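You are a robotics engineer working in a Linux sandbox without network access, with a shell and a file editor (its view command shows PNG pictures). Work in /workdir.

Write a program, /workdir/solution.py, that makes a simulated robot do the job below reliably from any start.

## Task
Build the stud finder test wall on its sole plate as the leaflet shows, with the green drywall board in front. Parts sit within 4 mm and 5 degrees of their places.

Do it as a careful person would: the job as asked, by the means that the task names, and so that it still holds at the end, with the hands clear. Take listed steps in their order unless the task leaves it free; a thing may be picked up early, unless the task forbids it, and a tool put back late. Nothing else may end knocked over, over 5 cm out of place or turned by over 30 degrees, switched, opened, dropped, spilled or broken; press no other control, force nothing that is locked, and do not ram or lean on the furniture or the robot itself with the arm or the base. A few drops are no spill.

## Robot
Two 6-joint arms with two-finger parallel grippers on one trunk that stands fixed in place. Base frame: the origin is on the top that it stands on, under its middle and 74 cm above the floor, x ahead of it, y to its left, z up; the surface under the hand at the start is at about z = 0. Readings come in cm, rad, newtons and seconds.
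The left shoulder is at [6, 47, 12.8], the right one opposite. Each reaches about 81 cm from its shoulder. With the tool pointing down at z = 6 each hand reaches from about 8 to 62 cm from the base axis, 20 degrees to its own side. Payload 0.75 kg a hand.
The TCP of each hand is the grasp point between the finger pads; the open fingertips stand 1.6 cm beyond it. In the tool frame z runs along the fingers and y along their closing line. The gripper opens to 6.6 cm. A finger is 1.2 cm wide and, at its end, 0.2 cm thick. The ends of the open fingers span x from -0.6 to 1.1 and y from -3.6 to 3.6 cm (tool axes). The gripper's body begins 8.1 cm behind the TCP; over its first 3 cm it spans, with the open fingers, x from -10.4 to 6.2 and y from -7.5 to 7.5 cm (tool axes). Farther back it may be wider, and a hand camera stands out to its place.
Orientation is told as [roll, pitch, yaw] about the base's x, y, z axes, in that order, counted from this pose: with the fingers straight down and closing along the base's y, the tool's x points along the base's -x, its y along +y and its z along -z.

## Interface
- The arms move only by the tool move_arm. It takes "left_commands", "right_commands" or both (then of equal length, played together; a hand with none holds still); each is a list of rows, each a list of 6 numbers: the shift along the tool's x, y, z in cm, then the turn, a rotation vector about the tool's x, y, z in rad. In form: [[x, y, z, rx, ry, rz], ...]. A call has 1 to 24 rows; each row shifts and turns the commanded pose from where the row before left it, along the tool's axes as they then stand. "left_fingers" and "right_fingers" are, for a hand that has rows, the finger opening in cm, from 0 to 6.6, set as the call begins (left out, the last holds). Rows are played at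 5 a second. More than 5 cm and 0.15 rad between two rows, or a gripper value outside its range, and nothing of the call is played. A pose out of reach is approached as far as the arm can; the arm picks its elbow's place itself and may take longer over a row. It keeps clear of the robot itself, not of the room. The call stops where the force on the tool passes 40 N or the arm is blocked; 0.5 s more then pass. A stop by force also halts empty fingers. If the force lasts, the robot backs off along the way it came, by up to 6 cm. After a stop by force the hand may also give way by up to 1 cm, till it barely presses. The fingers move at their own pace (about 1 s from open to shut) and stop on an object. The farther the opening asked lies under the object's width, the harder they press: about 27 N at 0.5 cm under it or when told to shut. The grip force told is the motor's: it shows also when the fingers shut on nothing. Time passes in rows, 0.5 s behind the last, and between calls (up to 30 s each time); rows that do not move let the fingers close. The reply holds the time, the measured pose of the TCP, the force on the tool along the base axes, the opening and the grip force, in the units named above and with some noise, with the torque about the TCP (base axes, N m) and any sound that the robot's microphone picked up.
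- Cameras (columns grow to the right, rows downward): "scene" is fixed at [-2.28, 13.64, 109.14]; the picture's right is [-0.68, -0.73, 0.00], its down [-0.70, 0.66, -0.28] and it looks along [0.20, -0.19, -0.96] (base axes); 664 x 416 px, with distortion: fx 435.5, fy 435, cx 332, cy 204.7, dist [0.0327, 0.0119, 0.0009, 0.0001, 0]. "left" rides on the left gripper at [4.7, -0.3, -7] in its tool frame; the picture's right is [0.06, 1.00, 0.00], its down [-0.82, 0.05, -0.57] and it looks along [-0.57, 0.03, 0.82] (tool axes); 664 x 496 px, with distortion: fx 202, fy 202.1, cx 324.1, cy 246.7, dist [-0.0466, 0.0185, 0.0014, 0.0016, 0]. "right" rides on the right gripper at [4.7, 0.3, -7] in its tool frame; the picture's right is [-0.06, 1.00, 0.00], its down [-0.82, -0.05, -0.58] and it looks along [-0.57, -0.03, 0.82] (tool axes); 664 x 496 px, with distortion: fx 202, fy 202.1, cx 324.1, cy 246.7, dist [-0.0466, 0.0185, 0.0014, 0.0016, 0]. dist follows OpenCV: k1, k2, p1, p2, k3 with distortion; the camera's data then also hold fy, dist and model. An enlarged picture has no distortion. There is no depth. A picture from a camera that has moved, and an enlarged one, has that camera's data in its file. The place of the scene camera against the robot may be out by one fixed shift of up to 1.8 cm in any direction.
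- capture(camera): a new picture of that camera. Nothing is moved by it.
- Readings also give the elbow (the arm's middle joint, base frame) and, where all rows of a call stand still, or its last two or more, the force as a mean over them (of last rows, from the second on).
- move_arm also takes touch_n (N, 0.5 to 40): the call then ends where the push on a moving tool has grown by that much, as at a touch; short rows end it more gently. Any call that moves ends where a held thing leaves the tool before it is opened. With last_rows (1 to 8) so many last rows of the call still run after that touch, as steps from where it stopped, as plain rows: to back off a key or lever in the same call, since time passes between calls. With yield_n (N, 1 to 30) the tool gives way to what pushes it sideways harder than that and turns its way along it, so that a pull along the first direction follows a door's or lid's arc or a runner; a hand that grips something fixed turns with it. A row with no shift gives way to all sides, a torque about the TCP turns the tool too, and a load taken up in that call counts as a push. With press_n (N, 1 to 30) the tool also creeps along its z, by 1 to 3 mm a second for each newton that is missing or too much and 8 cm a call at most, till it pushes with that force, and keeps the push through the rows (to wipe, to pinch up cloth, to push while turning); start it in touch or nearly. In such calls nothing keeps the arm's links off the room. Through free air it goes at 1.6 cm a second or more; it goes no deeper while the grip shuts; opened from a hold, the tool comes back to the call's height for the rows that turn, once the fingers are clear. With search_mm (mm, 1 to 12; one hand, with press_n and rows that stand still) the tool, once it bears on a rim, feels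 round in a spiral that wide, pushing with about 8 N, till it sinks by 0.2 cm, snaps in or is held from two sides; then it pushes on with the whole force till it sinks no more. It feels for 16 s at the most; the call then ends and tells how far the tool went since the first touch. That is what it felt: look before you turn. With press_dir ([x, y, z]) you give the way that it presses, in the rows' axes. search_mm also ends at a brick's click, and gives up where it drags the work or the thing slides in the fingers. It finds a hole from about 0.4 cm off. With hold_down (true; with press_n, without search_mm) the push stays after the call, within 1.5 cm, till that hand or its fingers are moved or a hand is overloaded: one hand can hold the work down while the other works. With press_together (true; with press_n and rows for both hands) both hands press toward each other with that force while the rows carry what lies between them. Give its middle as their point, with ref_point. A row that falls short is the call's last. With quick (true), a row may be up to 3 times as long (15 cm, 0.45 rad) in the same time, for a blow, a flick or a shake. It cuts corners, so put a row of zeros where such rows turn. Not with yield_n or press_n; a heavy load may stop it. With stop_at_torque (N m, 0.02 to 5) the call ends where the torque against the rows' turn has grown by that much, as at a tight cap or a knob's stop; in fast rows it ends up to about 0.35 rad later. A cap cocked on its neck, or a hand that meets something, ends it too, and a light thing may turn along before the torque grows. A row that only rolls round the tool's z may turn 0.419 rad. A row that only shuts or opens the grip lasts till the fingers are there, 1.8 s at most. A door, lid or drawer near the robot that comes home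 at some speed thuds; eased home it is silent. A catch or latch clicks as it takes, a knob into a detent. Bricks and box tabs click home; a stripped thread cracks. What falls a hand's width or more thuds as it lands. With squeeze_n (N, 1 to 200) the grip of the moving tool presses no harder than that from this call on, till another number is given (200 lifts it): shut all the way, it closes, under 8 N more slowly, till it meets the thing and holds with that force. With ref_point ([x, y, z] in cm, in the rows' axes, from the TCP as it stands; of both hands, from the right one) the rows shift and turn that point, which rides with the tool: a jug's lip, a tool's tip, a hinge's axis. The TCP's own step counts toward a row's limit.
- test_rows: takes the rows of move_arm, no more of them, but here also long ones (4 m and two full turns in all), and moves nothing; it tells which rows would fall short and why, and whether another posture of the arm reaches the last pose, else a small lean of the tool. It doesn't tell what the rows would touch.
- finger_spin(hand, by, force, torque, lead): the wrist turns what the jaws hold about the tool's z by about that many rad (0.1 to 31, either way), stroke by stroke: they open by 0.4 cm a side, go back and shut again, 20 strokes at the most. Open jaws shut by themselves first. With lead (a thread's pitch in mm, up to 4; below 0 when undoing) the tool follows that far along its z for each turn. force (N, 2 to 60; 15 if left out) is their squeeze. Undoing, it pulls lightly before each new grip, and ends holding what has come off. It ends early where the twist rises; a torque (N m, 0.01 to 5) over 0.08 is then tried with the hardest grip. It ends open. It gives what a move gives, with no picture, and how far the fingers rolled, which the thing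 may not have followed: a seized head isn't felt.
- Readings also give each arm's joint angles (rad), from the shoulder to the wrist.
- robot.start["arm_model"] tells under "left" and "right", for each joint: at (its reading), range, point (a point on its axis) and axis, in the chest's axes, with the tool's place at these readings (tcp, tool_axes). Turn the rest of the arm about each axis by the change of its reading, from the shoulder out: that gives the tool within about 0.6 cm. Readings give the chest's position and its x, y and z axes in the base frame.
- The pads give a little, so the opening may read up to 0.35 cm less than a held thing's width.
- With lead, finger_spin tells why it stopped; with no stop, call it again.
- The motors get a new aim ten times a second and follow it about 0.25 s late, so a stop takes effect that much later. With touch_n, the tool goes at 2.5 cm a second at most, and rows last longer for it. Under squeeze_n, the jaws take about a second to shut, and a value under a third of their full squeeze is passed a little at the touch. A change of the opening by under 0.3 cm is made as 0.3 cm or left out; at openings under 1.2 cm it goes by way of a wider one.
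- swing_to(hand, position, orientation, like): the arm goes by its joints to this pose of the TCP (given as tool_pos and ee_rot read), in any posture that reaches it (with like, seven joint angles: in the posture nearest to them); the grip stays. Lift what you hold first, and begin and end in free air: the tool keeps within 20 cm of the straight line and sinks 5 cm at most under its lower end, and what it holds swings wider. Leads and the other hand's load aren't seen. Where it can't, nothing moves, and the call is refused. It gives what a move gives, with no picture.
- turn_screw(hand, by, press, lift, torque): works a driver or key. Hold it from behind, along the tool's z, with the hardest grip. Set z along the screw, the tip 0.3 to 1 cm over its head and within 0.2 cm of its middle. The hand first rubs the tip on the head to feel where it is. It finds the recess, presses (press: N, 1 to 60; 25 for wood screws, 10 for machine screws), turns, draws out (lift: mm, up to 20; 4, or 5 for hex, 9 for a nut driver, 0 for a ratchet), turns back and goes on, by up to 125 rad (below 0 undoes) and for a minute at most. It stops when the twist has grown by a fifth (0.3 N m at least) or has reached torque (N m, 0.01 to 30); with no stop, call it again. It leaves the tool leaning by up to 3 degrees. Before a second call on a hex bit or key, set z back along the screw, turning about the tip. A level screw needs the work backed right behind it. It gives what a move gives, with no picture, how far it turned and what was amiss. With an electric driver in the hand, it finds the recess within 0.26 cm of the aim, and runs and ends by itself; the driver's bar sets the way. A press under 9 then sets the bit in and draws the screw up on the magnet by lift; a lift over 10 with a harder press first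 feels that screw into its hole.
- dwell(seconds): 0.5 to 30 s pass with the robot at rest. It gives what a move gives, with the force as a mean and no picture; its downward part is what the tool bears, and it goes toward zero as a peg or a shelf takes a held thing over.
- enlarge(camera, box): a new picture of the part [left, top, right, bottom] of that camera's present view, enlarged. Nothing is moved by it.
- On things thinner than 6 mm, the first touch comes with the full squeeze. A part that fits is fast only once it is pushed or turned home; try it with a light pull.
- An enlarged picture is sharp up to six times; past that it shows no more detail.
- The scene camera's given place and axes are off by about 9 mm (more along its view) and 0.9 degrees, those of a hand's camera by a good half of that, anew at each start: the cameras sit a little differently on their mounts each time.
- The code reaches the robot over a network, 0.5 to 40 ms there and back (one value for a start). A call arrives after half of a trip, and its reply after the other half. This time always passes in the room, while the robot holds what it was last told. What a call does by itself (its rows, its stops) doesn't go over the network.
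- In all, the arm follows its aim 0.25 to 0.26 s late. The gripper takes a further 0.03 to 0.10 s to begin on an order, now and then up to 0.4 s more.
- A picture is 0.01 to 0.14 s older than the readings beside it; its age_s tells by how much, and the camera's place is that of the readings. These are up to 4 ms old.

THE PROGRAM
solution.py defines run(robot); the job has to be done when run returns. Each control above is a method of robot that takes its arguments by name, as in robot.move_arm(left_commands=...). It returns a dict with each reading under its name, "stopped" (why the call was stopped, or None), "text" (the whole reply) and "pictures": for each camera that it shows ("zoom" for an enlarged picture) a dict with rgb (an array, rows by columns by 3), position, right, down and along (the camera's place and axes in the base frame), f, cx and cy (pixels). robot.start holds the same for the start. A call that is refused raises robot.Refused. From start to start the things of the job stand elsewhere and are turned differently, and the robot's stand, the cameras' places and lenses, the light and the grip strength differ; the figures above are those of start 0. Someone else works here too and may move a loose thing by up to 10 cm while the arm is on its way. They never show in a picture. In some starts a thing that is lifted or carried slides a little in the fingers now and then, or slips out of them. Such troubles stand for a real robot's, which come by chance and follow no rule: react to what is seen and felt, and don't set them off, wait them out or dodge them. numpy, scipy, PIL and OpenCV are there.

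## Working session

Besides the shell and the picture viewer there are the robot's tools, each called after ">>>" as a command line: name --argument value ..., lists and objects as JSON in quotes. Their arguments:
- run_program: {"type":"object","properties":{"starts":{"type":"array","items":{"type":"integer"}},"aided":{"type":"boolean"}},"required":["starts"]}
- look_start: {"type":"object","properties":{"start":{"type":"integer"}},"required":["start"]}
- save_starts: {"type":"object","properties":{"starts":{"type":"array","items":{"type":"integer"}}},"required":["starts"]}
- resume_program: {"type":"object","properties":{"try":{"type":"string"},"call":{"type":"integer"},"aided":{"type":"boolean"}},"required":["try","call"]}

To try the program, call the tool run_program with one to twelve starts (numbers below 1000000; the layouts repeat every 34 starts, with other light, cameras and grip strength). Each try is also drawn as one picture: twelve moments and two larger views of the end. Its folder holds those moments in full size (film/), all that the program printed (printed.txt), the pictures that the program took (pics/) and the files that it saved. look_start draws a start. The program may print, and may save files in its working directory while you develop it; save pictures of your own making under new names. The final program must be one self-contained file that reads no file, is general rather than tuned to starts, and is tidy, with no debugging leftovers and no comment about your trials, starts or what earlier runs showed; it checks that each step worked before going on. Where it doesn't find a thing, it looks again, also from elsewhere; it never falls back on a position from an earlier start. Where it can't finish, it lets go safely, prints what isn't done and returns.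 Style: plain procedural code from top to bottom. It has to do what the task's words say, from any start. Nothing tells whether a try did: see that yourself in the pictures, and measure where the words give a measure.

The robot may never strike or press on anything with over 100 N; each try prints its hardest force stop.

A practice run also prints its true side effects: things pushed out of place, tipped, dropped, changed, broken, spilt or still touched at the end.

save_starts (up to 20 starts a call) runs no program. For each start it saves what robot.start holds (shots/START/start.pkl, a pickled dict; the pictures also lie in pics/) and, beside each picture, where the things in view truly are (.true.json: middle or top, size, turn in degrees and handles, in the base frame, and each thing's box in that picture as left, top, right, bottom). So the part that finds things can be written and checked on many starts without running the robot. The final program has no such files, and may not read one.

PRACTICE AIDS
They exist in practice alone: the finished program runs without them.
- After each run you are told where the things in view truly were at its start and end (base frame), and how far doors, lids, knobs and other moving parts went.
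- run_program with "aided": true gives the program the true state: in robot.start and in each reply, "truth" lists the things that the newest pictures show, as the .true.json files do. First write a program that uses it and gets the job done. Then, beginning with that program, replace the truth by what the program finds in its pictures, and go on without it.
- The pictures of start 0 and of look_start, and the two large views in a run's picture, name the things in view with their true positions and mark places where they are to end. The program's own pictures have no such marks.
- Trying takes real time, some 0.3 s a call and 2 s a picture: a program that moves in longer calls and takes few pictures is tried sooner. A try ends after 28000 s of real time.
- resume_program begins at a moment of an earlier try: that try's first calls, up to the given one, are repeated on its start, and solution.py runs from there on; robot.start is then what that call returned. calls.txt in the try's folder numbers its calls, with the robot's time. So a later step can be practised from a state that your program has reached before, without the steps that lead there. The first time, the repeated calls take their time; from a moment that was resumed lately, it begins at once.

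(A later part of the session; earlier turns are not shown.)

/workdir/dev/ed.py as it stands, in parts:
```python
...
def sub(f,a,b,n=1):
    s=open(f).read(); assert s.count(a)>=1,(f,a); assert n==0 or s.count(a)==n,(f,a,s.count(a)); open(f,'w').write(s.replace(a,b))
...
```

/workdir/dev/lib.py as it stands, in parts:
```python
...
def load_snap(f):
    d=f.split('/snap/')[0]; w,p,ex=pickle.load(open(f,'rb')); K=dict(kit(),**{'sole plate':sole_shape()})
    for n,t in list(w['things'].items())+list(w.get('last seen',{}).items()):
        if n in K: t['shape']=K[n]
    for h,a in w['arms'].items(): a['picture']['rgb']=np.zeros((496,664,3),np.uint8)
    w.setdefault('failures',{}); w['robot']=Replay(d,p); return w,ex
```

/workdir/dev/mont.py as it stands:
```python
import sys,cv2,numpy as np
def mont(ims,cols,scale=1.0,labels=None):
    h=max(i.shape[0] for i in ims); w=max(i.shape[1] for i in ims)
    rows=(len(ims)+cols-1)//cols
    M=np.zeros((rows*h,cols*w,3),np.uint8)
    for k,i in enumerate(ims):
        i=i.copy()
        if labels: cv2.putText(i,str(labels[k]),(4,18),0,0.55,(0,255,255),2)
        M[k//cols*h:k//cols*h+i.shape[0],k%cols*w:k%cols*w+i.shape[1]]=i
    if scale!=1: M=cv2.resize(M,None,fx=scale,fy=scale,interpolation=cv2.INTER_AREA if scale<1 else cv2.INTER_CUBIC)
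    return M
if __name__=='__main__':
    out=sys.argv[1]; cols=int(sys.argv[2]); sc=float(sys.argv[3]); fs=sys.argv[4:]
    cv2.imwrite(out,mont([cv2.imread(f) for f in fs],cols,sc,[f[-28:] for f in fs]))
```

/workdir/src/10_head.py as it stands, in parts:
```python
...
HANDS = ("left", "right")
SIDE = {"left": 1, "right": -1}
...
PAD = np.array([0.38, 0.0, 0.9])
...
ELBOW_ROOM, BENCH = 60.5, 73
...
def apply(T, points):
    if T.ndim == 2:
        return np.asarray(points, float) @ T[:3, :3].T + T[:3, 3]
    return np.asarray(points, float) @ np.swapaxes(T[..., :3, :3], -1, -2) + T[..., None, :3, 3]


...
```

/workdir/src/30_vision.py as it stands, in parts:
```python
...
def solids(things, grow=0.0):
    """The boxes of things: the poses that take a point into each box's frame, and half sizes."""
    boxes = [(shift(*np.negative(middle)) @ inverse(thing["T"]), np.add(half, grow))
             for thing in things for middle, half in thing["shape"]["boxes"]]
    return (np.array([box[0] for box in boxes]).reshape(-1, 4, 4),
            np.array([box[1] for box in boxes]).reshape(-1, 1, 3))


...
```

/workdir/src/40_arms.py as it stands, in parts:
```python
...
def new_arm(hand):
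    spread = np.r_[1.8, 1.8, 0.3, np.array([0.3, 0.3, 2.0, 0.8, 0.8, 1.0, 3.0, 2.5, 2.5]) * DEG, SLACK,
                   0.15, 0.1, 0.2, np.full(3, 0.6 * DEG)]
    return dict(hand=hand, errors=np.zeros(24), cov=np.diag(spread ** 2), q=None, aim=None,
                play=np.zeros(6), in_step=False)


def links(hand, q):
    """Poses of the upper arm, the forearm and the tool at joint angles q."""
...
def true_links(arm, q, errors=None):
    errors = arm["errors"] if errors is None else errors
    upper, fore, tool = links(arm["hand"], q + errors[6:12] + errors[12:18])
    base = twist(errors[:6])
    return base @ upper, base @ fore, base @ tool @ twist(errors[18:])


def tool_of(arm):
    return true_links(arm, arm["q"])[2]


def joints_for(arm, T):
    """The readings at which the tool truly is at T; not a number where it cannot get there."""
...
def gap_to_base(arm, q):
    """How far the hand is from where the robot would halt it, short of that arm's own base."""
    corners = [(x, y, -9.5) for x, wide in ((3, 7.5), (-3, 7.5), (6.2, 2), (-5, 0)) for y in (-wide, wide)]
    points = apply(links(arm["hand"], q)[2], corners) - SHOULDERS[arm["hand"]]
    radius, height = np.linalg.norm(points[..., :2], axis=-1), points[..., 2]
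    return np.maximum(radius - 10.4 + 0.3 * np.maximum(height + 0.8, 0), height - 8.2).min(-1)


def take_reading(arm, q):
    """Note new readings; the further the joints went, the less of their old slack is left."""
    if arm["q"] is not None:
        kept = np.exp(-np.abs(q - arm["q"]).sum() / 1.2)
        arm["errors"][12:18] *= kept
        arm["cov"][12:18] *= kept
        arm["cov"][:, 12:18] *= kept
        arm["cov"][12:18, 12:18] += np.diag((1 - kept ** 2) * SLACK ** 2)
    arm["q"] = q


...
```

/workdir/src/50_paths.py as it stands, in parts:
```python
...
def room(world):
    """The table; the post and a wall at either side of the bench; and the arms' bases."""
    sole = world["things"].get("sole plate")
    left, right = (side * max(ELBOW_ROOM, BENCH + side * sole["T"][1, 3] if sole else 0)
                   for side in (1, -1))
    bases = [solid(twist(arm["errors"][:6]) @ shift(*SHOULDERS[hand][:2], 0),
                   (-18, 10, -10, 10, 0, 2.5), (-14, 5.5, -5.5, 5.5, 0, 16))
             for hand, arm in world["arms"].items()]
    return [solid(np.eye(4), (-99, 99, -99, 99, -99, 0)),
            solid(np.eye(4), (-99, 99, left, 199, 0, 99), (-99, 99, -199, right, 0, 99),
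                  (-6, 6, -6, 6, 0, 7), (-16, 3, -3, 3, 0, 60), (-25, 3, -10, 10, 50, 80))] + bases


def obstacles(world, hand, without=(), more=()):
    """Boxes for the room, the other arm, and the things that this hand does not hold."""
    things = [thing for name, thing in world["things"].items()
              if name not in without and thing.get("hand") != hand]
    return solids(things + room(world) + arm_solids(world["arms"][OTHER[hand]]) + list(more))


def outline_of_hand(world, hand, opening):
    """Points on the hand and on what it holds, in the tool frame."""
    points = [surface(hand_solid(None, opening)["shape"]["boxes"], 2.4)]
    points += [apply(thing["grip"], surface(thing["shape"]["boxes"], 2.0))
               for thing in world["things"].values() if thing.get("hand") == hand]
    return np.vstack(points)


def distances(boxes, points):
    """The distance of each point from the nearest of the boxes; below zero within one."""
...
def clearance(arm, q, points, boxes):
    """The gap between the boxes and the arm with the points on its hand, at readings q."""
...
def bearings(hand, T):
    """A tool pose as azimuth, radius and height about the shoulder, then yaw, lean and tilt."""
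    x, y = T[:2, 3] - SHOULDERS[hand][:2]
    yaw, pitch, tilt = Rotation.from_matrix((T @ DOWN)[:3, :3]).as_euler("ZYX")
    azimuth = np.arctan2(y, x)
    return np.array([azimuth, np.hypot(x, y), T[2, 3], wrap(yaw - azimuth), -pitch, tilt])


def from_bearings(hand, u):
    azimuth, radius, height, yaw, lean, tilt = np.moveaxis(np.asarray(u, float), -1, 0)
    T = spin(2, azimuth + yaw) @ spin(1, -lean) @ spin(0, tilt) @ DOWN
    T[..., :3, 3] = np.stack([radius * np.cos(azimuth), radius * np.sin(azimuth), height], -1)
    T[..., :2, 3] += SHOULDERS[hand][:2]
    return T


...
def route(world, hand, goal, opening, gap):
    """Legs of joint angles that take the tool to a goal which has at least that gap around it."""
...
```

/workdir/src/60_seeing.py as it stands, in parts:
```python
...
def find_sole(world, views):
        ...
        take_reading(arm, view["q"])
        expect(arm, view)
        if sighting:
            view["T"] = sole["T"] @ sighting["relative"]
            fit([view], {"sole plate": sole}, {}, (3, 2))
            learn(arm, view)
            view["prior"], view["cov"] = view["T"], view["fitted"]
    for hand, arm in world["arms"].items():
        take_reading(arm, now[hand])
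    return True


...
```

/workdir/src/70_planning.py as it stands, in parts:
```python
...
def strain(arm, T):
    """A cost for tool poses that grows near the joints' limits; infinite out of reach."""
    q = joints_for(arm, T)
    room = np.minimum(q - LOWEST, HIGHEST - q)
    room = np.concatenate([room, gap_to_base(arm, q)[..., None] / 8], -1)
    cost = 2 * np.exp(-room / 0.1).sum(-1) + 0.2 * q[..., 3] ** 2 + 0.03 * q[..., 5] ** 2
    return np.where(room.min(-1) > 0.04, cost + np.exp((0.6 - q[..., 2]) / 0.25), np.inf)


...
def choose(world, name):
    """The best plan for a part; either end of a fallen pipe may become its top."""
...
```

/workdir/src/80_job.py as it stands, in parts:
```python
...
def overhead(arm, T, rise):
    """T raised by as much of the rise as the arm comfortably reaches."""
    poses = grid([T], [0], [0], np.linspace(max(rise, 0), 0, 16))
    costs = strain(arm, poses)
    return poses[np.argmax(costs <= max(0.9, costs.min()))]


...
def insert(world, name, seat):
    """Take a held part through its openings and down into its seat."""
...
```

```bash
cd /workdir && cat dev/debug.py dev/build.sh dev/ed.py dev/lib.py dev/sm.py dev/ts.py; ls runs/022_start33/snap | head -50; tail -30 runs/022_start33/log.txt
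```

```text
# ================================================================ development hooks
import pickle, time, traceback, copy, os
np.set_printoptions(precision=2, suppress=True, linewidth=200)
DBG = dict(calls=0, pics=0, log=None, truth={}, moves=[], t0=time.time(), world=None, n=0, base=0)

def say(*a):
    if DBG["log"] is None: DBG["log"] = open("log.txt", "w")
    print("[%d p%d]" % (DBG["calls"] + DBG["base"], DBG["pics"]), *a, file=DBG["log"], flush=True)

class Spy:
    def __init__(s, robot): s.r = robot; s.start = robot.start; s.Refused = robot.Refused
    def __getattr__(s, k):
        def f(**kw):
            r = getattr(s.r, k)(**kw); DBG["calls"] += 1; DBG["pics"] += len(r.get("pictures") or {})
            if "left_wrist_force" in r: DBG["force"] = {h: np.array(r[h + "_wrist_force"]) for h in HANDS}
            if r.get("stopped"): say("STOPPED", k, r["stopped"])
            t = r.get("text", "")
            if k == "test_rows" and "short" in t: say("TEST", t[:250])
            for line in t.split("\n"):
                if k != "test_rows" and any(x in line.lower() for x in ("sound", "thud", "short", "click", "heard")): say("TEXT", line[:200])
            if r.get("truth"): DBG["truth"] = r["truth"]
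            return r
        return f

def snapshot(world, tag, extra=None):
    w = {k: v for k, v in world.items() if k != "robot"}
    w["arms"] = {h: dict(a, picture=dict(a.get("picture", {}), rgb=None)) for h, a in world["arms"].items()}
    for k in ("things", "last seen"): w[k] = {n: (dict(t, shape=None) if n in KITNAMES else t) for n, t in world[k].items()}
    os.makedirs("snap", exist_ok=True)
    pickle.dump((w, DBG["pics"], extra), open("snap/%04d_%s.pkl" % (DBG["calls"] + DBG["base"], tag), "wb"))
KITNAMES = list(kit()) + ["sole plate"]

def rel(world, name):
    t = world["things"][name]; seat = world["things"]["sole plate"]["T"] @ shift(*world["places"][name])
    E = inverse(seat) @ t["T"]; s = "foot %s lean %s" % (E[:3, 3], E[:2, 2] / DEG)
    if t["shape"]["kind"] != "pipe": s += " yaw %.1f" % ((yaw_of(E) / DEG + 90) % 180 - 90)
    return s

def true_of(world, name):
    t = world["things"][name]; c = apply(t["T"], (0, 0, {"stud": 6.65}.get(t["shape"]["kind"], t["shape"]["boxes"][0][0][2])))
    tr = DBG["truth"]; tr = tr["things"] if isinstance(tr, dict) and "things" in tr else tr
    k = [x for x in tr if x["name"] == name.rstrip(" 12")]
    if not k: return ""
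    x = min(k, key=lambda x: np.linalg.norm(c - x["centre"]))
    return "| true %s est-true %s tilt %s" % (np.array(x["centre"]), c - x["centre"], x.get("tilt"))

def hook(fn, before=None, after=None):
    old = globals()[fn]
    def new(*a, **k):
        if before: before(*a, **k)
        try: r = old(*a, **k)
        except Trouble as e:
            say("TROUBLE in", fn, e); raise
        if after: after(r, *a, **k)
        return r
    globals()[fn] = new

def _watch_after(r, world, name, hands=HANDS, afresh=False):
    t = world["things"][name]; so = world["things"]["sole plate"]
    g = ""
    if t.get("hand") and DBG.get("grip") is not None:
        d = untwist(shift(*-PAD) @ t["grip"] @ inverse(DBG["grip"]) @ shift(*PAD)); g = "dgrip %s %s" % (d[:3], np.round(d[3:] / DEG, 1))
    say(" watch" + ("*" if afresh else " ") + str(len(hands)), rel(world, name), "m %d/%d sole %d/%d" % (t["matched"], t["seen"], so["matched"], so["seen"]), g, true_of(world, name))
def _watch_before(world, name, *a, **k):
    snapshot(world, "watch", ((name,) + a, k)); DBG["grip"] = world["things"][name].get("grip")
def _sight_before(world, hand, name, reach):
    snapshot(world, "sight", (hand, name, reach)); DBG["old"] = world["things"][name]["T"]; DBG["oldtool"] = tool_of(world["arms"][hand])
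def _sight_after(r, world, hand, name, reach):
    t = world["things"][name]; d = apply(inverse(tool_of(world["arms"][hand])), middle_of(t)) - apply(inverse(DBG["oldtool"]), middle_of(dict(t, T=DBG["old"])))
    say(" sight moved", d, "m %d/%d" % (t["matched"], t["seen"]), true_of(world, name))
def _steer_before(*a, **k): DBG["c0"] = DBG["calls"]
def _after(tag):
    def f(r, world, name, T, *a, **k):
        t = world["things"][name]; seat = world["things"]["sole plate"]["T"] @ shift(*world["places"][name])
        say(" %s %.2f (%d)" % (tag, T[2, 3] - seat[2, 3], DBG["calls"] - DBG["c0"]), rel(world, name), "Fz %.0f" % DBG["force"][t["hand"]][2])
    return f
def _play_after(r, world, hand, aims, opening=None, **k):
    a = world["arms"][hand]; DBG["moves"].append((DBG["calls"], hand, np.array(aims), a["q"], a["play"], DBG["force"][hand]))
def _dip_before(*a, **k): DBG["c0"] = DBG["calls"]; DBG["dips"] = DBG.get("dips", 0) + 1
hook("watch", _watch_before, _watch_after)
hook("sight", _sight_before, _sight_after)
hook("steer", _steer_before, _after("steer"))
hook("dip", _dip_before, _after("dip"))
hook("play", None, _play_after)
hook("choose", None, lambda r, world, name: say("CHOOSE", name, r[0], "lean %.0f" % np.degrees(np.arccos(-r[1][2, 2])), "pad", apply(r[1], PAD), "to", r[2][:3, 3], r[3], "t=%.0f" % (time.time() - DBG["t0"])))
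hook("pick", None, lambda r, world, name, hand, hold: say("PICK opening %.2f" % world["arms"][hand]["opening"]))
hook("post", None, lambda r, world, hand, name, T: say(" post", hand, "eye-work", apply(inverse(world["things"]["sole plate"]["T"]) @ tool_of(world["arms"][hand]), world["arms"][hand]["mount"][:3, 3]) - world["places"][name]))
hook("enter", lambda *a: DBG.update(dips=0, p0=DBG["pics"]), lambda r, world, name, seat, gate: say("ENTERED", name, gate, "dips", DBG["dips"], "pics", DBG["pics"] - DBG["p0"]))
hook("put_back", lambda world, name: say("PUT BACK", name))
def _stock_before(world): DBG.update(world=world); snapshot(world, "stock")
hook("take_stock", _stock_before, lambda r, world: say("STOCK", {n: tuple(np.round(middle_of(t), 1).tolist()) + (round(float(t.get("evidence", 0)), 1),) for n, t in world["things"].items() if n in kit() and not t.get("seated")}))
hook("fit_part", lambda world, name: snapshot(world, "part", name), lambda r, world, name: say("SEATED", name, rel(world, name), true_of(world, name)))
_run = run
def run(robot):
    try: _run(Spy(robot))
    except Exception:
        say(traceback.format_exc()); print(traceback.format_exc()[-400:])
    say("END t=%.0f" % (time.time() - DBG["t0"]))
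    pickle.dump(DBG["moves"], open("moves.pkl", "wb"))
_route = route
def route(world, hand, goal, opening, gap):
    try: return _route(world, hand, goal, opening, gap)
    except Trouble:
        a = world["arms"][hand]; b, p = obstacles(world, hand), outline_of_hand(world, hand, opening); q = joints_for(a, goal)
        say("ROUTE", hand, bearings(hand, tool_of(a)), bearings(hand, goal), a["q"], q, "gaps", clearance(a, a["q"], p, b), None if np.isnan(q).any() else clearance(a, q, p, b)); snapshot(world, "route", (hand, goal, opening)); raise
#!/bin/bash
# usage: build.sh [extra files appended]
cd /workdir; python - "$@" <<'X'
import glob,sys,ast
s="\n\n\n".join(open(f).read().strip("\n") for f in sorted(glob.glob("src/*.py"))+sys.argv[1:])+"\n"
ast.parse(s); open("solution.py","w").write(s)
X
python -m pyflakes solution.py 2>/dev/null; true
import os
os.chdir('/workdir')
def sub(f,a,b,n=1):
    s=open(f).read(); assert s.count(a)>=1,(f,a); assert n==0 or s.count(a)==n,(f,a,s.count(a)); open(f,'w').write(s.replace(a,b))
def redef(f,name,text):
    import re
    s=open(f).read(); m=re.search(r'^def %s\(.*?(?=\n\n\n|\Z)'%name,s,re.S|re.M); assert m,name
    open(f,'w').write(s[:m.start()]+text.strip('\n')+s[m.end():])
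H,S,V,A,P,E,L,J=['src/%s.py'%x for x in('10_head','20_shapes','30_vision','40_arms','50_paths','60_seeing','70_planning','80_job')]
import sys,glob,pickle,json,time
sys.path.insert(0,'/workdir/dev')
for _f in sorted(glob.glob('/workdir/src/*.py')): exec(compile(open(_f).read(),_f,'exec'))
from mont import mont
np.set_printoptions(precision=2,suppress=True,linewidth=200)
def loadlog(f):
    L=pickle.load(open(f,'rb'))
    for d in L:
        for p in d.get('pics',{}).values(): p['rgb']=cv2.imdecode(np.frombuffer(p['rgb'],np.uint8),1)[:,:,::-1].copy()
    return L
def loadpic(f):
    c=json.load(open(f[:-4]+'.json')); c['rgb']=cv2.imread(f)[:,:,::-1].copy(); return c
def camT(c):
    U,_,V=np.linalg.svd(np.stack([c['right'],c['down'],c['along']],1)); return pose(U@V,c['position'])
def toolT(r,h): return pose(Rotation.from_euler('xyz',r[h+'_ee_rot']).as_matrix()@np.diag([-1.,1,-1]),r[h+'_tool_pos'])
def overlay(view,things,s=2,box=None,blockers=()):
    im=view['image'].clip(0,255).astype(np.uint8)[:,:,::-1].copy(); im[view['depth']==0]//=2; im[view['depth']==0]+=np.uint8((40,0,0))
    im=cv2.resize(im,None,fx=s,fy=s,interpolation=cv2.INTER_CUBIC)
    for t in things:
        f=find_edges(view,t,[o for o in things if o is not t]+list(blockers),2*view.get('zoom',1))
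        if not f: continue
        e,w,P,g=edge_errors(view,t,f,1.)
        for u,ok in zip((pixel_of(view,P)+.5)*s-.5,(w>.02)&(abs(e)<.8*view.get('zoom',1))):
            cv2.circle(im,(int(u[0]*16),int(u[1]*16)),int(10+3*s),(0,255,0) if ok else (0,0,255),-1,cv2.LINE_AA,4)
    if box is not None: im=im[int(box[1]*s):int(box[3]*s),int(box[0]*s):int(box[2]*s)]
    return im
def truth(s): return json.load(open(f'/workdir/shots/{s}/pics/000_scene.true.json'))['things']
def start(s): return pickle.load(open(f'/workdir/shots/{s}/start.pkl','rb'))
SOLES=pickle.load(open('/workdir/dev/soles.pkl','rb'))
def true_things(s):
    out={}; k=0
    for t in truth(s%34):
        n=t['name']; c=t['centre']; y=t['yaw']*DEG; z=t['foot_top_z'][0]
        if n=='pine stud': k+=1; out[f'pine stud {k}']=dict(shape=stud_shape('pine'),T=flat(c[0],c[1],0,y))
        elif n=='steel stud': out[n]=dict(shape=stud_shape('steel'),T=flat(c[0],c[1],0,y))
        elif n=='top plate': out[n]=dict(shape=plate_shape(),T=flat(c[0],c[1],0,y))
        elif n=='copper pipe': out[n]=dict(shape=pipe_shape('copper',.8,.68),T=flat(c[0],c[1],.6,y))
        elif n=='white pipe': out[n]=dict(shape=pipe_shape('white',1.225,1.),T=flat(c[0],c[1],.6,y))
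        elif n=='blue conduit': out[n]=dict(shape=pipe_shape('blue',.8,.62),T=flat(c[0],c[1],.6,y))
        elif n=='drywall board': out[n]=dict(shape=board_shape('green'),T=flat(c[0],c[1],.8,y))
        elif n=='plywood board': out[n]=dict(shape=board_shape('plywood'),T=flat(c[0],c[1],.8,y))
        elif 'leaflet' in n: out['leaflet']=dict(shape=leaflet_shape(),T=flat(c[0],c[1],0,y))
    out['sole plate']=dict(shape=sole_shape(),T=flat(*SOLES[s%34],0,-90*DEG))
    return out
def pics_of(d): return sorted([f for f in glob.glob(d+'/pics/*.png') if '/000_' not in f],key=lambda f:int(f.split('/')[-1].split('_')[0]))
class Replay:
    class Refused(Exception): pass
    def __init__(s,d,p): s.fs=pics_of(d); s.p=p
    def test_rows(s,**k): return dict(text='')
    def capture(s,camera): s.p+=1; return dict(pictures={camera:loadpic(s.fs[s.p-1])})
    def enlarge(s,camera,box): s.p+=1; return dict(pictures={'zoom':loadpic(s.fs[s.p-1])})
def load_snap(f):
    d=f.split('/snap/')[0]; w,p,ex=pickle.load(open(f,'rb')); K=dict(kit(),**{'sole plate':sole_shape()})
    for n,t in list(w['things'].items())+list(w.get('last seen',{}).items()):
        if n in K: t['shape']=K[n]
    for h,a in w['arms'].items(): a['picture']['rgb']=np.zeros((496,664,3),np.uint8)
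    w.setdefault('failures',{}); w['robot']=Replay(d,p); return w,ex
# compact summary of runs: sm.py 017 [more]
import sys,glob,re
for r in sys.argv[1:]:
  for d in sorted(glob.glob('/workdir/runs/%s*'%r)):
    out=[]; last=None
    try: L=open(d+'/log.txt').read().split('\n')
    except OSError: continue
    for l in L:
        m=re.match(r'\[(\d+) p(\d+)\] (.*)',l)
        if not m: continue
        c,t=m[1],m[3]; s=None
        if t.startswith('CHOOSE'):
            g=re.match(r'CHOOSE (.*) (left|right) lean (\d+) .* (True|False)',t); s='| %s:%s %s%s%s'%(c,g[1].replace('pine stud ','p').split()[0],g[2][0],g[3],'' if g[4]=='True' else ' relay')
        elif t.startswith('ENTERED'): s='d'+re.search(r'dips (\d+)',t)[1]
        elif t.startswith('SEATED'): s='ok'
        elif t.startswith('TROUBLE'):
            msg=t.split(' ',3)[3]
            if msg!=last: s='!%s %s:%s!'%(c,t.split()[2],msg[:60])
            last=msg
        elif t.startswith('STOCK'): s='STOCK%d'%t.count('(')
        elif t.startswith(('STOPPED','TEXT','PUT BACK','DROP','Traceback','END')): s='<%s %s>'%(c,t[:70])
        if s and not t.startswith('TROUBLE'): last=None
        if s: out.append(s)
    print(d.split('/')[-1],' '.join(out)[:2600])
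# replay whole stock-takings (first round only): ts.py run:call ...
from rk import *
import rk
_t=rk.tour
for a in sys.argv[1:]:
    w=restock(a); n=[0]
    def once(world,st):
        n[0]+=1
        if n[0]>1: raise Trouble('more')
        return _t(world,st)[:10]
    lib.tour=once; lib.park=lambda *a:None; t0=time.time()
    try: lib.take_stock(w)
    except Trouble: pass
    print(a,'%.0fs'%(time.time()-t0),'missing',[k for k in kit() if k not in w['things']],{k:(middle_of(t).round(1).tolist(),round(float(t['T'][2,2]),2),round(float(t['evidence']),1)) for k,t in w['things'].items() if 'evidence' in t and not t.get('seated')},flush=True)
0008_stock.pkl
0031_part.pkl
0037_sight.pkl
0043_sight.pkl
0046_sight.pkl
0053_watch.pkl
0058_watch.pkl
0062_watch.pkl
0065_watch.pkl
0068_watch.pkl
0074_watch.pkl
0081_part.pkl
0086_sight.pkl
0089_sight.pkl
0091_sight.pkl
0099_watch.pkl
0103_watch.pkl
0106_watch.pkl
0111_watch.pkl
0114_watch.pkl
0121_watch.pkl
0127_part.pkl
0132_sight.pkl
0135_sight.pkl
0137_sight.pkl
0147_stock.pkl
0175_route.pkl
0176_stock.pkl
0202_route.pkl
0203_stock.pkl
0229_route.pkl
0230_stock.pkl
0256_route.pkl
0257_stock.pkl
0283_route.pkl
0284_stock.pkl
0310_route.pkl
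0311_stock.pkl
0337_route.pkl
[171 p53] STOCK {'leaflet': (58.3, -8.1, 1.1, 0.0), 'top plate': (10.7, 19.3, 0.9, 0.0), 'drywall board': (40.9, -45.4, 7.3, 0.0), 'plywood board': (46.8, -44.8, 7.3, 0.0), 'copper pipe': (23.7, -33.7, 8.5, 0.0), 'blue conduit': (27.1, -46.2, 8.5, 0.0), 'white pipe': (25.4, -39.9, 8.5, 0.0), 'steel stud': (20.8, 22.0, 1.3, 2.2)}
[175 p53] CHOOSE steel stud left lean 48 pad [0.  0.  9.8] to [24.  8.  0.] False t=408
[175 p53] ROUTE left [-0.38 19.85 33.95  0.    0.06  0.  ] [-1.16 25.96 20.92  0.87  0.73 -0.  ] [-0.39 -0.48  1.66  0.04  1.94  0.04] [-1.66 -0.48  2.28  0.79  1.31 -1.52] gaps 4.614127273839017 -1.7855577132722544
[175 p53] TROUBLE in pick no room for the left arm
[198 p63] STOCK {'leaflet': (58.4, -8.2, 1.1, 0.0), 'top plate': (10.7, 19.3, 0.9, 0.0), 'drywall board': (40.9, -45.4, 7.3, 0.0), 'plywood board': (46.8, -44.8, 7.3, 0.0), 'copper pipe': (23.7, -33.7, 8.5, 0.0), 'blue conduit': (27.1, -46.3, 8.5, 0.0), 'white pipe': (25.4, -40.0, 8.5, 0.0), 'steel stud': (20.8, 22.0, 1.3, 2.1)}
[202 p63] CHOOSE steel stud left lean 60 pad [0.  0.  9.8] to [21.  8.  0.] False t=449
[202 p63] ROUTE left [-0.39 19.85 34.08  0.01  0.06  0.  ] [-1.17 25.66 20.59 -2.25 -0.52  0.  ] [-0.4  -0.48  1.65  0.04  1.94  0.03] [-1.53 -0.46  2.19  0.56  1.31  1.83] gaps 4.572505272804122 -1.2228769764941916
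[202 p63] TROUBLE in pick no room for the left arm
[225 p73] STOCK {'leaflet': (58.3, -8.1, 1.1, 0.0), 'top plate': (10.7, 19.3, 0.9, 0.0), 'drywall board': (40.9, -45.4, 7.3, 0.0), 'plywood board': (46.8, -44.8, 7.3, 0.0), 'copper pipe': (23.7, -33.7, 8.5, 0.0), 'blue conduit': (27.1, -46.3, 8.5, 0.0), 'white pipe': (25.4, -40.0, 8.5, 0.0), 'steel stud': (20.7, 22.0, 1.3, 2.2)}
[229 p73] CHOOSE steel stud left lean 48 pad [0.  0.  9.8] to [24.  8.  0.] False t=490
[229 p73] ROUTE left [-0.39 19.71 34.04  0.01  0.06  0.  ] [-1.16 25.93 20.92  0.87  0.73 -0.  ] [-0.4  -0.48  1.65  0.04  1.94  0.03] [-1.66 -0.48  2.28  0.79  1.31 -1.52] gaps 4.530842836798712 -1.820241859319907
[229 p73] TROUBLE in pick no room for the left arm
[252 p83] STOCK {'leaflet': (58.3, -8.1, 1.1, 0.0), 'top plate': (10.7, 19.3, 0.9, 0.0), 'drywall board': (40.9, -45.4, 7.3, 0.0), 'plywood board': (46.8, -44.8, 7.3, 0.0), 'copper pipe': (23.7, -33.7, 8.5, 0.0), 'blue conduit': (27.1, -46.3, 8.5, 0.0), 'white pipe': (25.4, -40.0, 8.5, 0.0), 'steel stud': (20.8, 22.0, 1.2, 2.2)}
[256 p83] CHOOSE steel stud left lean 60 pad [0.  0.  9.8] to [21.  8.  0.] False t=537
[256 p83] ROUTE left [-0.39 19.92 34.17  0.    0.06  0.  ] [-1.17 25.66 20.59 -2.26 -0.52  0.  ] [-0.39 -0.47  1.64  0.03  1.94  0.04] [-1.53 -0.46  2.19  0.56  1.31  1.83] gaps 4.672753185841145 -1.2281819386320194
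[256 p83] TROUBLE in pick no room for the left arm
[279 p93] STOCK {'leaflet': (58.3, -8.1, 1.1, 0.0), 'top plate': (10.7, 19.3, 0.9, 0.0), 'drywall board': (40.9, -45.4, 7.3, 0.0), 'plywood board': (46.8, -44.8, 7.3, 0.0), 'copper pipe': (23.7, -33.7, 8.5, 0.0), 'blue conduit': (27.1, -46.3, 8.5, 0.0), 'white pipe': (25.4, -40.0, 8.5, 0.0), 'steel stud': (20.8, 22.0, 1.2, 2.1)}
[283 p93] CHOOSE steel stud left lean 48 pad [0.  0.  9.8] to [24.  8.  0.] False t=580
[283 p93] ROUTE left [-0.39 19.71 34.14  0.01  0.06  0.  ] [-1.15 25.96 20.92  0.87  0.73 -0.  ] [-0.4  -0.48  1.65  0.04  1.94  0.03] [-1.66 -0.48  2.28  0.79  1.31 -1.52] gaps 4.520106839683251 -1.8009612390708867
[283 p93] TROUBLE in pick no room for the left arm
[306 p103] STOCK {'leaflet': (58.5, -8.2, 1.1, 0.0), 'top plate': (10.7, 19.3, 0.9, 0.0), 'drywall board': (40.9, -45.4, 7.3, 0.0), 'plywood board': (46.8, -44.8, 7.3, 0.0), 'copper pipe': (23.7, -33.7, 8.5, 0.0), 'blue conduit': (27.1, -46.2, 8.4, 0.0), 'white pipe': (25.4, -40.0, 8.5, 0.0), 'steel stud': (20.8, 22.0, 1.2, 2.1)}
[310 p103] CHOOSE steel stud left lean 60 pad [0.  0.  9.8] to [21.  8.  0.] False t=628
[310 p103] ROUTE left [-0.39 19.78 34.12  0.    0.06  0.  ] [-1.17 25.66 20.59 -2.26 -0.52  0.  ] [-0.4  -0.48  1.65  0.04  1.94  0.04] [-1.53 -0.46  2.19  0.56  1.31  1.83] gaps 4.562603443790408 -1.2311274974305206
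[310 p103] TROUBLE in pick no room for the left arm
[333 p113] STOCK {'leaflet': (58.3, -8.1, 1.1, 0.0), 'top plate': (10.7, 19.3, 0.9, 0.0), 'drywall board': (40.9, -45.4, 7.3, 0.0), 'plywood board': (46.8, -44.8, 7.3, 0.0), 'copper pipe': (23.7, -33.7, 8.5, 0.0), 'blue conduit': (27.1, -46.3, 8.4, 0.0), 'white pipe': (25.4, -40.0, 8.5, 0.0), 'steel stud': (20.8, 22.0, 1.2, 2.3)}
[337 p113] CHOOSE steel stud left lean 48 pad [0.  0.  9.8] to [24.  8.  0.] False t=673
[337 p113] ROUTE left [-0.39 19.85 33.93  0.01  0.06  0.  ] [-1.15 25.95 20.92  0.87  0.73 -0.  ] [-0.4  -0.48  1.66  0.04  1.93  0.03] [-1.66 -0.48  2.28  0.79  1.31 -1.52] gaps 4.5298164999715596 -1.8008897304110008
[337 p113] TROUBLE in pick no room for the left arm
[338 p113] TROUBLE in fit_part no room for the left arm
[338 p113] END t=674
```

```bash
cd /workdir/dev && cat > tmp_a.py <<'X'
from lib import *
w,ex=load_snap('/workdir/runs/022_start33/snap/0175_route.pkl')
hand,goal,opening=ex
arm=w['arms'][hand]; q=joints_for(arm,goal)
pts=outline_of_hand(w,hand,opening)
print(goal, gap_to_base(arm,q))
names=list(w['things'])+['table','room','baseL','baseR']
things=list(w['things'].values())+room(w)
for n,t in zip(names,things):
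    b=solids([t]); upper,fore,tool=true_links(arm,q)
    d=distances(b,apply(tool,pts)); 
    bones=np.vstack([apply(upper, [(-2, 0, z) for z in (16, 21, 26, 31)]), apply(fore, [(0, 0, z) for z in range(4, 31, 4)])])
    print(n,d.min().round(2),pts[d.argmin()],distances(b,bones).min()-4)
X
python tmp_a.py
```

```text
[[-0.71  0.28  0.64 16.48]
 [ 0.21  0.96 -0.19 23.25]
 [-0.67 -0.   -0.74 20.92]
 [ 0.    0.    0.    1.  ]] 9.337258531407961
sole plate 26.19 [ 1.1  -3.75  1.55] 44.173649905404844
drywall board holder 62.68 [-0.3  -3.75  1.55] 77.42340281064473
plywood board holder 64.34 [-0.3  -3.75  1.55] 79.53705090220824
pine stud 1 24.5 [-0.3  -3.75  1.55] 41.26324731261491
pine stud 2 43.98 [-0.6  -4.25  0.5 ] 57.54348108345749
copper pipe holder 53.04 [-0.3  -3.75  1.55] 66.48261245992028
blue conduit holder 64.72 [-0.3  -3.75  1.55] 77.61524752081495
white pipe holder 58.54 [-0.3  -3.75  1.55] 71.72057949792072
leaflet 36.5 [-0.3  -3.3   1.55] 52.614671263583105
top plate 17.46 [ 1.1  -3.75  1.55] 29.896887276088712
drywall board 57.59 [-10.4  -7.5  -8.1] 71.30875540532274
plywood board 59.68 [-10.4  -7.5  -8.1] 73.7861513728793
copper pipe 51.81 [-10.4  -7.5  -8.1] 63.788874155507244
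blue conduit 63.97 [-10.4  -7.5  -8.1] 76.19131362045971
white pipe 57.27 [-10.4  -7.5  -8.1] 69.35113356589929
steel stud 16.53 [1.1  3.3  1.55] 31.83740019153924
table 19.04 [1.1  3.75 1.55] 23.543695908768854
room 15.71 [ 1.46 -7.5  -9.73] -1.7855577132722544
baseL 11.2 [ 6.2  7.5 -8.1] 7.62214985175874
baseR 58.69 [ 2.2 -6.2 -4. ] 69.65046325655956
```

```bash
cd /workdir && cp -r src bak/src_022 && python - <<'X'
import sys; sys.path.insert(0,'dev')
from ed import *
sub(A,'''                play=np.zeros(6), in_step=False)


def links''','''                play=np.zeros(6), in_step=False, wall=ELBOW_ROOM)


def links''')
sub(A,'''def take_reading(arm, q):''','''def gap_to_wall(arm, q):
    """How far the elbow is from the wall at that arm's side of the bench."""
    elbow = apply(true_links(arm, q)[0], [(-2, 0, 31)])[..., 0, :]
    return arm["wall"] - SIDE[arm["hand"]] * elbow[..., 1] - 4


def take_reading(arm, q):''')
sub(P,'''    sole = world["things"].get("sole plate")
    left, right = (side * max(ELBOW_ROOM, BENCH + side * sole["T"][1, 3] if sole else 0)
                   for side in (1, -1))
''','''    left, right = (SIDE[hand] * world["arms"][hand]["wall"] for hand in HANDS)
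''')
sub(E,'''        take_reading(arm, now[hand])
''','''        take_reading(arm, now[hand])
        arm["wall"] = max(ELBOW_ROOM, BENCH + SIDE[hand] * sole["T"][1, 3])
''')
sub(L,'''    return np.where(room.min(-1) > 0.04, cost + np.exp((0.6 - q[..., 2]) / 0.25), np.inf)''',
'''    free = (room.min(-1) > 0.04) & (gap_to_wall(arm, q) > 0.3)
    return np.where(free, cost + np.exp((0.6 - q[..., 2]) / 0.25), np.inf)''')
sub('dev/lib.py',"    w.setdefault('failures',{});","""    for h,a in w['arms'].items(): a.setdefault('wall',max(ELBOW_ROOM,BENCH+SIDE[h]*w['things']['sole plate']['T'][1,3]) if 'sole plate' in w['things'] else ELBOW_ROOM)
    w.setdefault('failures',{});""")
X
cat dev/mk1.py dev/mk2.py; ls dev
```

```text
# whole program on the kinematic mock with perfect sight
import lib,os,sys
from lib import *
from mock import Mock
os.makedirs('/tmp/mk',exist_ok=True); os.chdir('/tmp/mk')
def take_stock(world):
    if 'sole plate' in world['things']: raise RuntimeError('restock')
    tt=true_things(S); world['things']['sole plate']=tt.pop('sole plate')
    if 'leaflet' not in tt: tt['leaflet']=dict(shape=leaflet_shape(),T=flat(55,SOLES[S][1]+8,0,-90*DEG))
    for n,t in tt.items(): remember(world,n,t)
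def sight(world,hand,name,reach):
    world['things'][name].update(matched=0,seen=0); return True
def watch(world,name,hands=HANDS,afresh=False):
    for n in(name,'sole plate'): world['things'][n].update(matched=0,seen=0)
def calibrate_mount(world,hand):
    arm=world['arms'][hand]; st=world['robot'].start
    arm['picture']=st['pictures'][arm['hand']]; arm['mount']=inverse(read_tool(st,arm['hand']))@camera_pose(arm['picture'])
_pick=lib.pick
def pick(world,name,hand,hold):
    lib.W=width_in(world['things'][name]['shape'],hold)-.08; return _pick(world,name,hand,hold)
class M(Mock):
    def move_arm(s,**k):
        for h in HANDS:
            if k.get(h+'_fingers')==0: k[h+'_fingers']=lib.W
        return Mock.move_arm(s,**k)
for f in(take_stock,sight,watch,calibrate_mount,pick): setattr(lib,f.__name__,f)
exec(compile(open('/workdir/dev/debug.py').read().replace('"log.txt"','"log%d.txt"%os.getpid()'),'debug','exec'),lib.__dict__); lib.snapshot=lambda *a:None
for S in map(int,sys.argv[1:]):
    r=M(S); t=time.time(); lib.run(r); print(S,'calls',r.calls,'rows',r.rows,'%.0fs'%(time.time()-t),flush=True)
# fallen parts on the kinematic mock: mk2.py seed count [kinds]
import lib,os,sys
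from lib import *
src=open('/workdir/dev/mk1.py').read().split('for S in map')[0]; exec(src)
seed,count=int(sys.argv[1]),int(sys.argv[2]); kinds=sys.argv[3:] or ['stud','pipe']
class Done(Exception): pass
for k in range(seed,seed+count):
    rng=np.random.default_rng(k); S=int(rng.integers(34)); r=M(S)
    w={"robot":lib.Spy(r),"arms":{h:new_arm(h) for h in HANDS},"things":{},"last seen":{},"origins":{},"failures":{}}
    note(w,r.start)
    for h,a in w['arms'].items():
        lib.swing(w,h,a['q']+(0,-.22,.06,0,.06,0)); lib.park(w,h); calibrate_mount(w,h)
    take_stock(w); w['places']=places(w); names=list(w['places'])
    name=rng.choice([n for n in names if kit()[n]['kind'] in kinds]); name=str(name)
    for n in names[:names.index(name)]: w['things'][n].update(T=seats(w,n)[0],seated=True)
    t=w['things'][name]; st=[T for T in sprawls(t['shape']) if rng.random()<.5 and abs(T[2,:3]).max()<.999 or apply(T,t['shape']['boxes'][0][0])[2]<2]; a=middle_of(t)[:2]; b=seats(w,name)[0][:2,3]
    boxes=solids([x for n,x in w['things'].items() if n!=name]+room(w)[1:])
    while True:
        p=a+(b-a)*rng.choice([0,0,rng.random()])+rng.normal(size=2)*7; T=shift(*p,0)@st[rng.integers(len(st))]
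        if distances(boxes,apply(T,surface(t['shape']['boxes'],1))).min()>.3: break
    t['T']=T; t0=time.time(); n0=[]
    c0=lib.choose
    def ch(world,name):
        m=c0(world,name); n0.append('%s%d%s'%(m[0][0],round(np.degrees(np.arccos(-m[1][2,2]))),'' if m[3] else 'R')); return m
    lib.choose=ch
    try:
        for _ in range(3):
            if not lib.sits(w,name): lib.move_part(w,name)
        res='ok' if lib.sits(w,name) else 'not seated'
    except Trouble as e: res='FAIL '+str(e)
    lib.choose=c0
    print(k,'S',S,name,'at',np.round(p),'dir %.0f'%(np.arctan2(T[1,2],T[0,2])/DEG),n0,res,'%.0fs'%(time.time()-t0),flush=True)
a1.py
a2.py
a3.py
a4.py
a5.py
b1.py
b2.py
base.py
build.sh
c1.py
cl.py
col.py
cov1.py
debug.py
ds.py
e1.py
ed.py
ef.py
f1.py
fp.py
kin.py
lay.py
lib.py
mem.py
mk1.py
mk2.py
mock.py
mont.py
mv1.py
o1.py
pl1.py
pl2.py
plot.py
res.sh
rk.py
rs.py
rw.py
s1.py
se1.py
se2.py
sm.py
soles.pkl
st1.py
st2.py
sv.py
t1.py
t2.py
t3.py
t4.py
t5.py
t6.py
tm.py
tm2.py
tm3.py
tm4.py
tmp_a.py
ts.py
v1.py
va.py
vis0.py
w1.py
w2.py
x_drop.py
x_resume.py
x_self.py
x_step.py
x_survey.py
```

```bash
cd /workdir && python - <<'X'
import sys; sys.path.insert(0,'dev')
from ed import *
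sub('dev/mk1.py',"    if 'leaflet' not in tt:","""    for h,a in world['arms'].items(): a['wall']=max(ELBOW_ROOM,BENCH+SIDE[h]*world['things']['sole plate']['T'][1,3])
    if 'leaflet' not in tt:""")
X
cd dev && cat > tmp_a.py <<'X'
from lib import *
w,ex=load_snap('/workdir/runs/022_start33/snap/0175_route.pkl')
name='steel stud'
hand,hold,spot,last=choose(w,name)
arm=w['arms'][hand]; t=w['things'][name]
pad=apply(t['T']@hold,PAD)[2]
T=overhead(arm,t['T']@hold,20-pad); print(hand,T, gap_to_wall(arm,joints_for(arm,T)))
print([len(l) for l in route(w,hand,T,6.6,-.5)])
X
python tmp_a.py; (timeout 550 python mk1.py $(seq 0 16) > /tmp/mk_a.txt 2>&1 & timeout 550 python mk1.py $(seq 17 33) > /tmp/mk_b.txt 2>&1; wait); cat /tmp/mk_a.txt /tmp/mk_b.txt | paste - - 
```

```text
left [[-0.71  0.28  0.64 16.48]
 [ 0.21  0.96 -0.19 23.25]
 [-0.67 -0.   -0.74 14.68]
 [ 0.    0.    0.    1.  ]] 0.5788039486111316
The wall is built.	0 calls 242 rows 2379 25s
The wall is built.	1 calls 242 rows 2395 25s
The wall is built.	2 calls 237 rows 2334 23s
The wall is built.	3 calls 242 rows 2371 20s
The wall is built.	4 calls 261 rows 2548 21s
The wall is built.	5 calls 241 rows 2344 23s
The wall is built.	6 calls 240 rows 2377 21s
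The wall is built.	7 calls 245 rows 2380 17s
~~~~~~~~~~^^^^^^^	  File "debug", line 53, in new
    d=f.split('/snap/')[0]; w,p,ex=pickle.load(open(f,'rb')); K=dict(kit(),**{'sole plate':sole_shape()})	                 ^^^^^^^^^^^^
  File "/workdir/dev/mk1.py", line 7, in take_stock	    if 'sole plate' in world['things']: raise RuntimeError('restock')
                                        ^^^^^^^^^^^^^^^^^^^^^^^^^^^^^	RuntimeError: restock
	8 calls 216 rows 2124 17s
The wall is built.	9 calls 243 rows 2420 19s
The wall is built.	10 calls 239 rows 2371 20s
The wall is built.	11 calls 259 rows 2460 17s
The wall is built.	12 calls 247 rows 2407 20s
The wall is built.	13 calls 240 rows 2389 19s
The wall is built.	14 calls 255 rows 2419 20s
The wall is built.	15 calls 247 rows 2390 17s
The wall is built.	16 calls 242 rows 2387 22s
The wall is built.	17 calls 246 rows 2425 28s
The wall is built.	18 calls 265 rows 2543 23s
The wall is built.	19 calls 245 rows 2428 22s
The wall is built.	20 calls 238 rows 2323 22s
The wall is built.	21 calls 256 rows 2532 22s
The wall is built.	22 calls 239 rows 2361 22s
The wall is built.	23 calls 246 rows 2409 24s
The wall is built.	24 calls 244 rows 2356 19s
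The wall is built.	25 calls 245 rows 2411 23s
The wall is built.	26 calls 246 rows 2374 21s
The wall is built.	27 calls 238 rows 2360 18s
The wall is built.	28 calls 241 rows 2366 20s
The wall is built.	29 calls 236 rows 2341 18s
The wall is built.	30 calls 250 rows 2520 19s
The wall is built.	31 calls 240 rows 2374 18s
The wall is built.	32 calls 240 rows 2372 19s
The wall is built.	33 calls 250 rows 2348 16sTraceback (most recent call last):
  File "/workdir/dev/tmp_a.py", line 8, in <module>
    print([len(l) for l in route(w,hand,T,6.6,-.5)])
                           ~~~~~^^^^^^^^^^^^^^^^^^
  File "/workdir/src/50_paths.py", line 119, in route
    raise Trouble(f"no free way for the {hand} arm")
lib.Trouble: no free way for the left arm
```

```bash
cd /workdir/dev && rm -f /tmp/mk/log*.txt && timeout 200 python mk1.py 8 > /dev/null 2>&1; grep -E "CHOOSE|TROUBLE|ROUTE|STOPPED" /tmp/mk/log*.txt | cut -c1-260; python -c "
import pickle; S=pickle.load(open('soles.pkl','rb')); print(S[8], S[33])"
```

```text
[9 p0] CHOOSE pine stud 1 left lean 44 pad [0.  0.  9.8] to [ 31.37 -14.88   1.2 ] True t=0
[37 p0] CHOOSE pine stud 2 left lean 0 pad [0.  0.  9.8] to [31.37  6.72  1.2 ] True t=1
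[62 p0] CHOOSE steel stud left lean 20 pad [0.  0.  9.8] to [31.37 -4.08  1.2 ] True t=2
[90 p0] CHOOSE top plate left lean 20 pad [0.   0.   1.15] to [31.37 -4.08 12.5 ] True t=5
[119 p0] CHOOSE copper pipe right lean 28 pad [ 0.   0.  13.8] to [31.37  1.32  1.2 ] True t=6
[154 p0] CHOOSE white pipe right lean 10 pad [ 0.   0.  13.8] to [31.37 -7.88  1.2 ] True t=10
[191 p0] CHOOSE blue conduit right lean 10 pad [ 0.   0.  13.8] to [ 31.37 -11.48   1.2 ] True t=13
[225 p0] CHOOSE plywood board right lean 0 pad [ 0.   0.  12.2] to [34.57 -4.08  1.2 ] True t=15
[233 p0] ROUTE right [ 0.51 41.09 31.5   0.47 -0.    0.  ] [ 0.96 53.   18.75  0.61 -0.    0.  ] [ 0.51  0.25  0.94 -0.    1.95 -0.47] [ 0.96  0.69  0.65 -0.    1.8  -0.61] gaps 7.16139717923404 2.4499999999999966
[235 p0] ROUTE right [ 0.51 41.1  32.22  0.47 -0.    0.  ] [ 0.96 53.   18.75  0.61 -0.    0.  ] [ 0.51  0.27  0.89  0.    1.99 -0.47] [ 0.96  0.69  0.65 -0.    1.8  -0.61] gaps 7.697818657541648 2.4499999999999966
[31.36557216 -4.07868654] [ 31.56765209 -12.14797645]
```

```bash
cd /workdir/dev && cat > tmp_a.py <<'X'
from lib import *
w,ex=load_snap('/workdir/runs/022_start33/snap/0175_route.pkl')
name='steel stud'
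hand,hold,spot,last=choose(w,name)
arm=w['arms'][hand]; t=w['things'][name]
pad=apply(t['T']@hold,PAD)[2]
T=overhead(arm,t['T']@hold,20-pad)
b,p=obstacles(w,hand),outline_of_hand(w,hand,6.6)
a,c=bearings(hand,tool_of(arm)),bearings(hand,T)
print(arm['wall'],a,c)
for u in np.linspace(a,c,12):
    q=joints_for(arm,from_bearings(hand,u)); print(u,q,gap_to_wall(arm,q).round(2),None if np.isnan(q).any() else round(clearance(arm,q,p,b),2))
X
python tmp_a.py; grep -h "Side wall\|side wall" -r /workdir/runs/*/printed.txt | head
```

```text
60.5 [-0.38 19.85 33.95  0.    0.06  0.  ] [-1.16 25.96 14.68  0.87  0.73 -0.  ]
[-0.38 19.85 33.95  0.    0.06  0.  ] [-0.39 -0.48  1.66  0.04  1.94  0.04] 4.61 4.61
[-0.45 20.4  32.2   0.08  0.12  0.  ] [-0.47 -0.52  1.75  0.05  1.82 -0.05] 3.3 3.3
[-0.52 20.96 30.45  0.16  0.18  0.  ] [-0.56 -0.56  1.84  0.08  1.71 -0.14] 1.79 1.79
[-0.59 21.51 28.69  0.24  0.24  0.  ] [-0.66 -0.59  1.93  0.11  1.6  -0.25] 0.16 0.16
[-0.66 22.07 26.94  0.32  0.3   0.  ] [-0.78 -0.62  2.02  0.17  1.49 -0.38] -1.5 -1.5
[-0.73 22.62 25.19  0.4   0.36  0.  ] [-0.9  -0.63  2.1   0.24  1.4  -0.52] -3.03 -3.03
[-0.8  23.18 23.44  0.48  0.42  0.  ] [-1.03 -0.64  2.18  0.32  1.31 -0.69] -4.23 -4.23
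[-0.87 23.74 21.69  0.56  0.49  0.  ] [-1.16 -0.63  2.25  0.42  1.24 -0.87] -4.88 -4.88
[-0.94 24.29 19.93  0.64  0.55  0.  ] [-1.3  -0.6   2.31  0.53  1.19 -1.07] -4.8 -4.8
[-1.01 24.85 18.18  0.71  0.61  0.  ] [-1.42 -0.56  2.37  0.65  1.15 -1.28] -3.86 -3.86
[-1.08 25.4  16.43  0.79  0.67  0.  ] [-1.55 -0.49  2.41  0.76  1.14 -1.49] -2.05 -2.05
[-1.16 25.96 14.68  0.87  0.73 -0.  ] [-1.66 -0.4   2.44  0.86  1.14 -1.7 ] 0.58 0.58
```

```bash
cd /workdir/dev && sed 's#/workdir/src/#/workdir/bak/src_022/#' lib.py > /tmp/lib.py && mkdir -p /tmp/old && cp /tmp/lib.py /tmp/old/lib.py && cp mk1.py mock.py /tmp/old/ && cd /tmp/old && rm -f /tmp/mk/log*.txt && timeout 200 python mk1.py 8 2>&1 | tail -2; grep -E "CHOOSE|TROUBLE|ROUTE|STOPPED" /tmp/mk/log*.txt | cut -c1-260 | tail -5; cd /workdir; python dev/sm.py '0*_start8'; grep -h "CHOOSE.*board" runs/*_start8/log.txt
```

```text
8 calls 216 rows 2124 16s
[154 p0] CHOOSE white pipe right lean 10 pad [ 0.   0.  13.8] to [31.37 -7.88  1.2 ] True t=9
[191 p0] CHOOSE blue conduit right lean 10 pad [ 0.   0.  13.8] to [ 31.37 -11.48   1.2 ] True t=12
[225 p0] CHOOSE plywood board right lean 0 pad [ 0.   0.  12.2] to [34.57 -4.08  1.2 ] True t=14
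[233 p0] ROUTE right [ 0.51 41.09 31.5   0.47 -0.    0.  ] [ 0.96 53.   18.75  0.61 -0.    0.  ] [ 0.51  0.25  0.94 -0.    1.95 -0.47] [ 0.96  0.69  0.65 -0.    1.8  -0.61] gaps 7.16139717923404 2.4499999999999966
[235 p0] ROUTE right [ 0.51 41.1  32.22  0.47 -0.    0.  ] [ 0.96 53.   18.75  0.61 -0.    0.  ] [ 0.51  0.27  0.89  0.    1.99 -0.47] [ 0.96  0.69  0.65 -0.    1.8  -0.61] gaps 7.697818657541648 2.4499999999999966
019_start8 STOCK10 | 36:p1 l36 d2 ok | 86:p2 l0 d1 ok | 127:steel l20 d5 ok | 195:top l10 d1 ok | 246:copper r28 d1 d2 ok | 318:white r20 d1 d1 ok | 405:blue r10 d1 d1 ok | 486:plywood r10 d6 ok | 584:drywall r0 d1 ok <629 END t=1099>
[486 p132] CHOOSE plywood board right lean 10 pad [ 0.   0.  12.2] to [33.49 -3.51  1.2 ] True t=870
[584 p161] CHOOSE drywall board right lean 0 pad [ 0.   0.  12.2] to [27.09 -3.42  1.2 ] True t=1023
```

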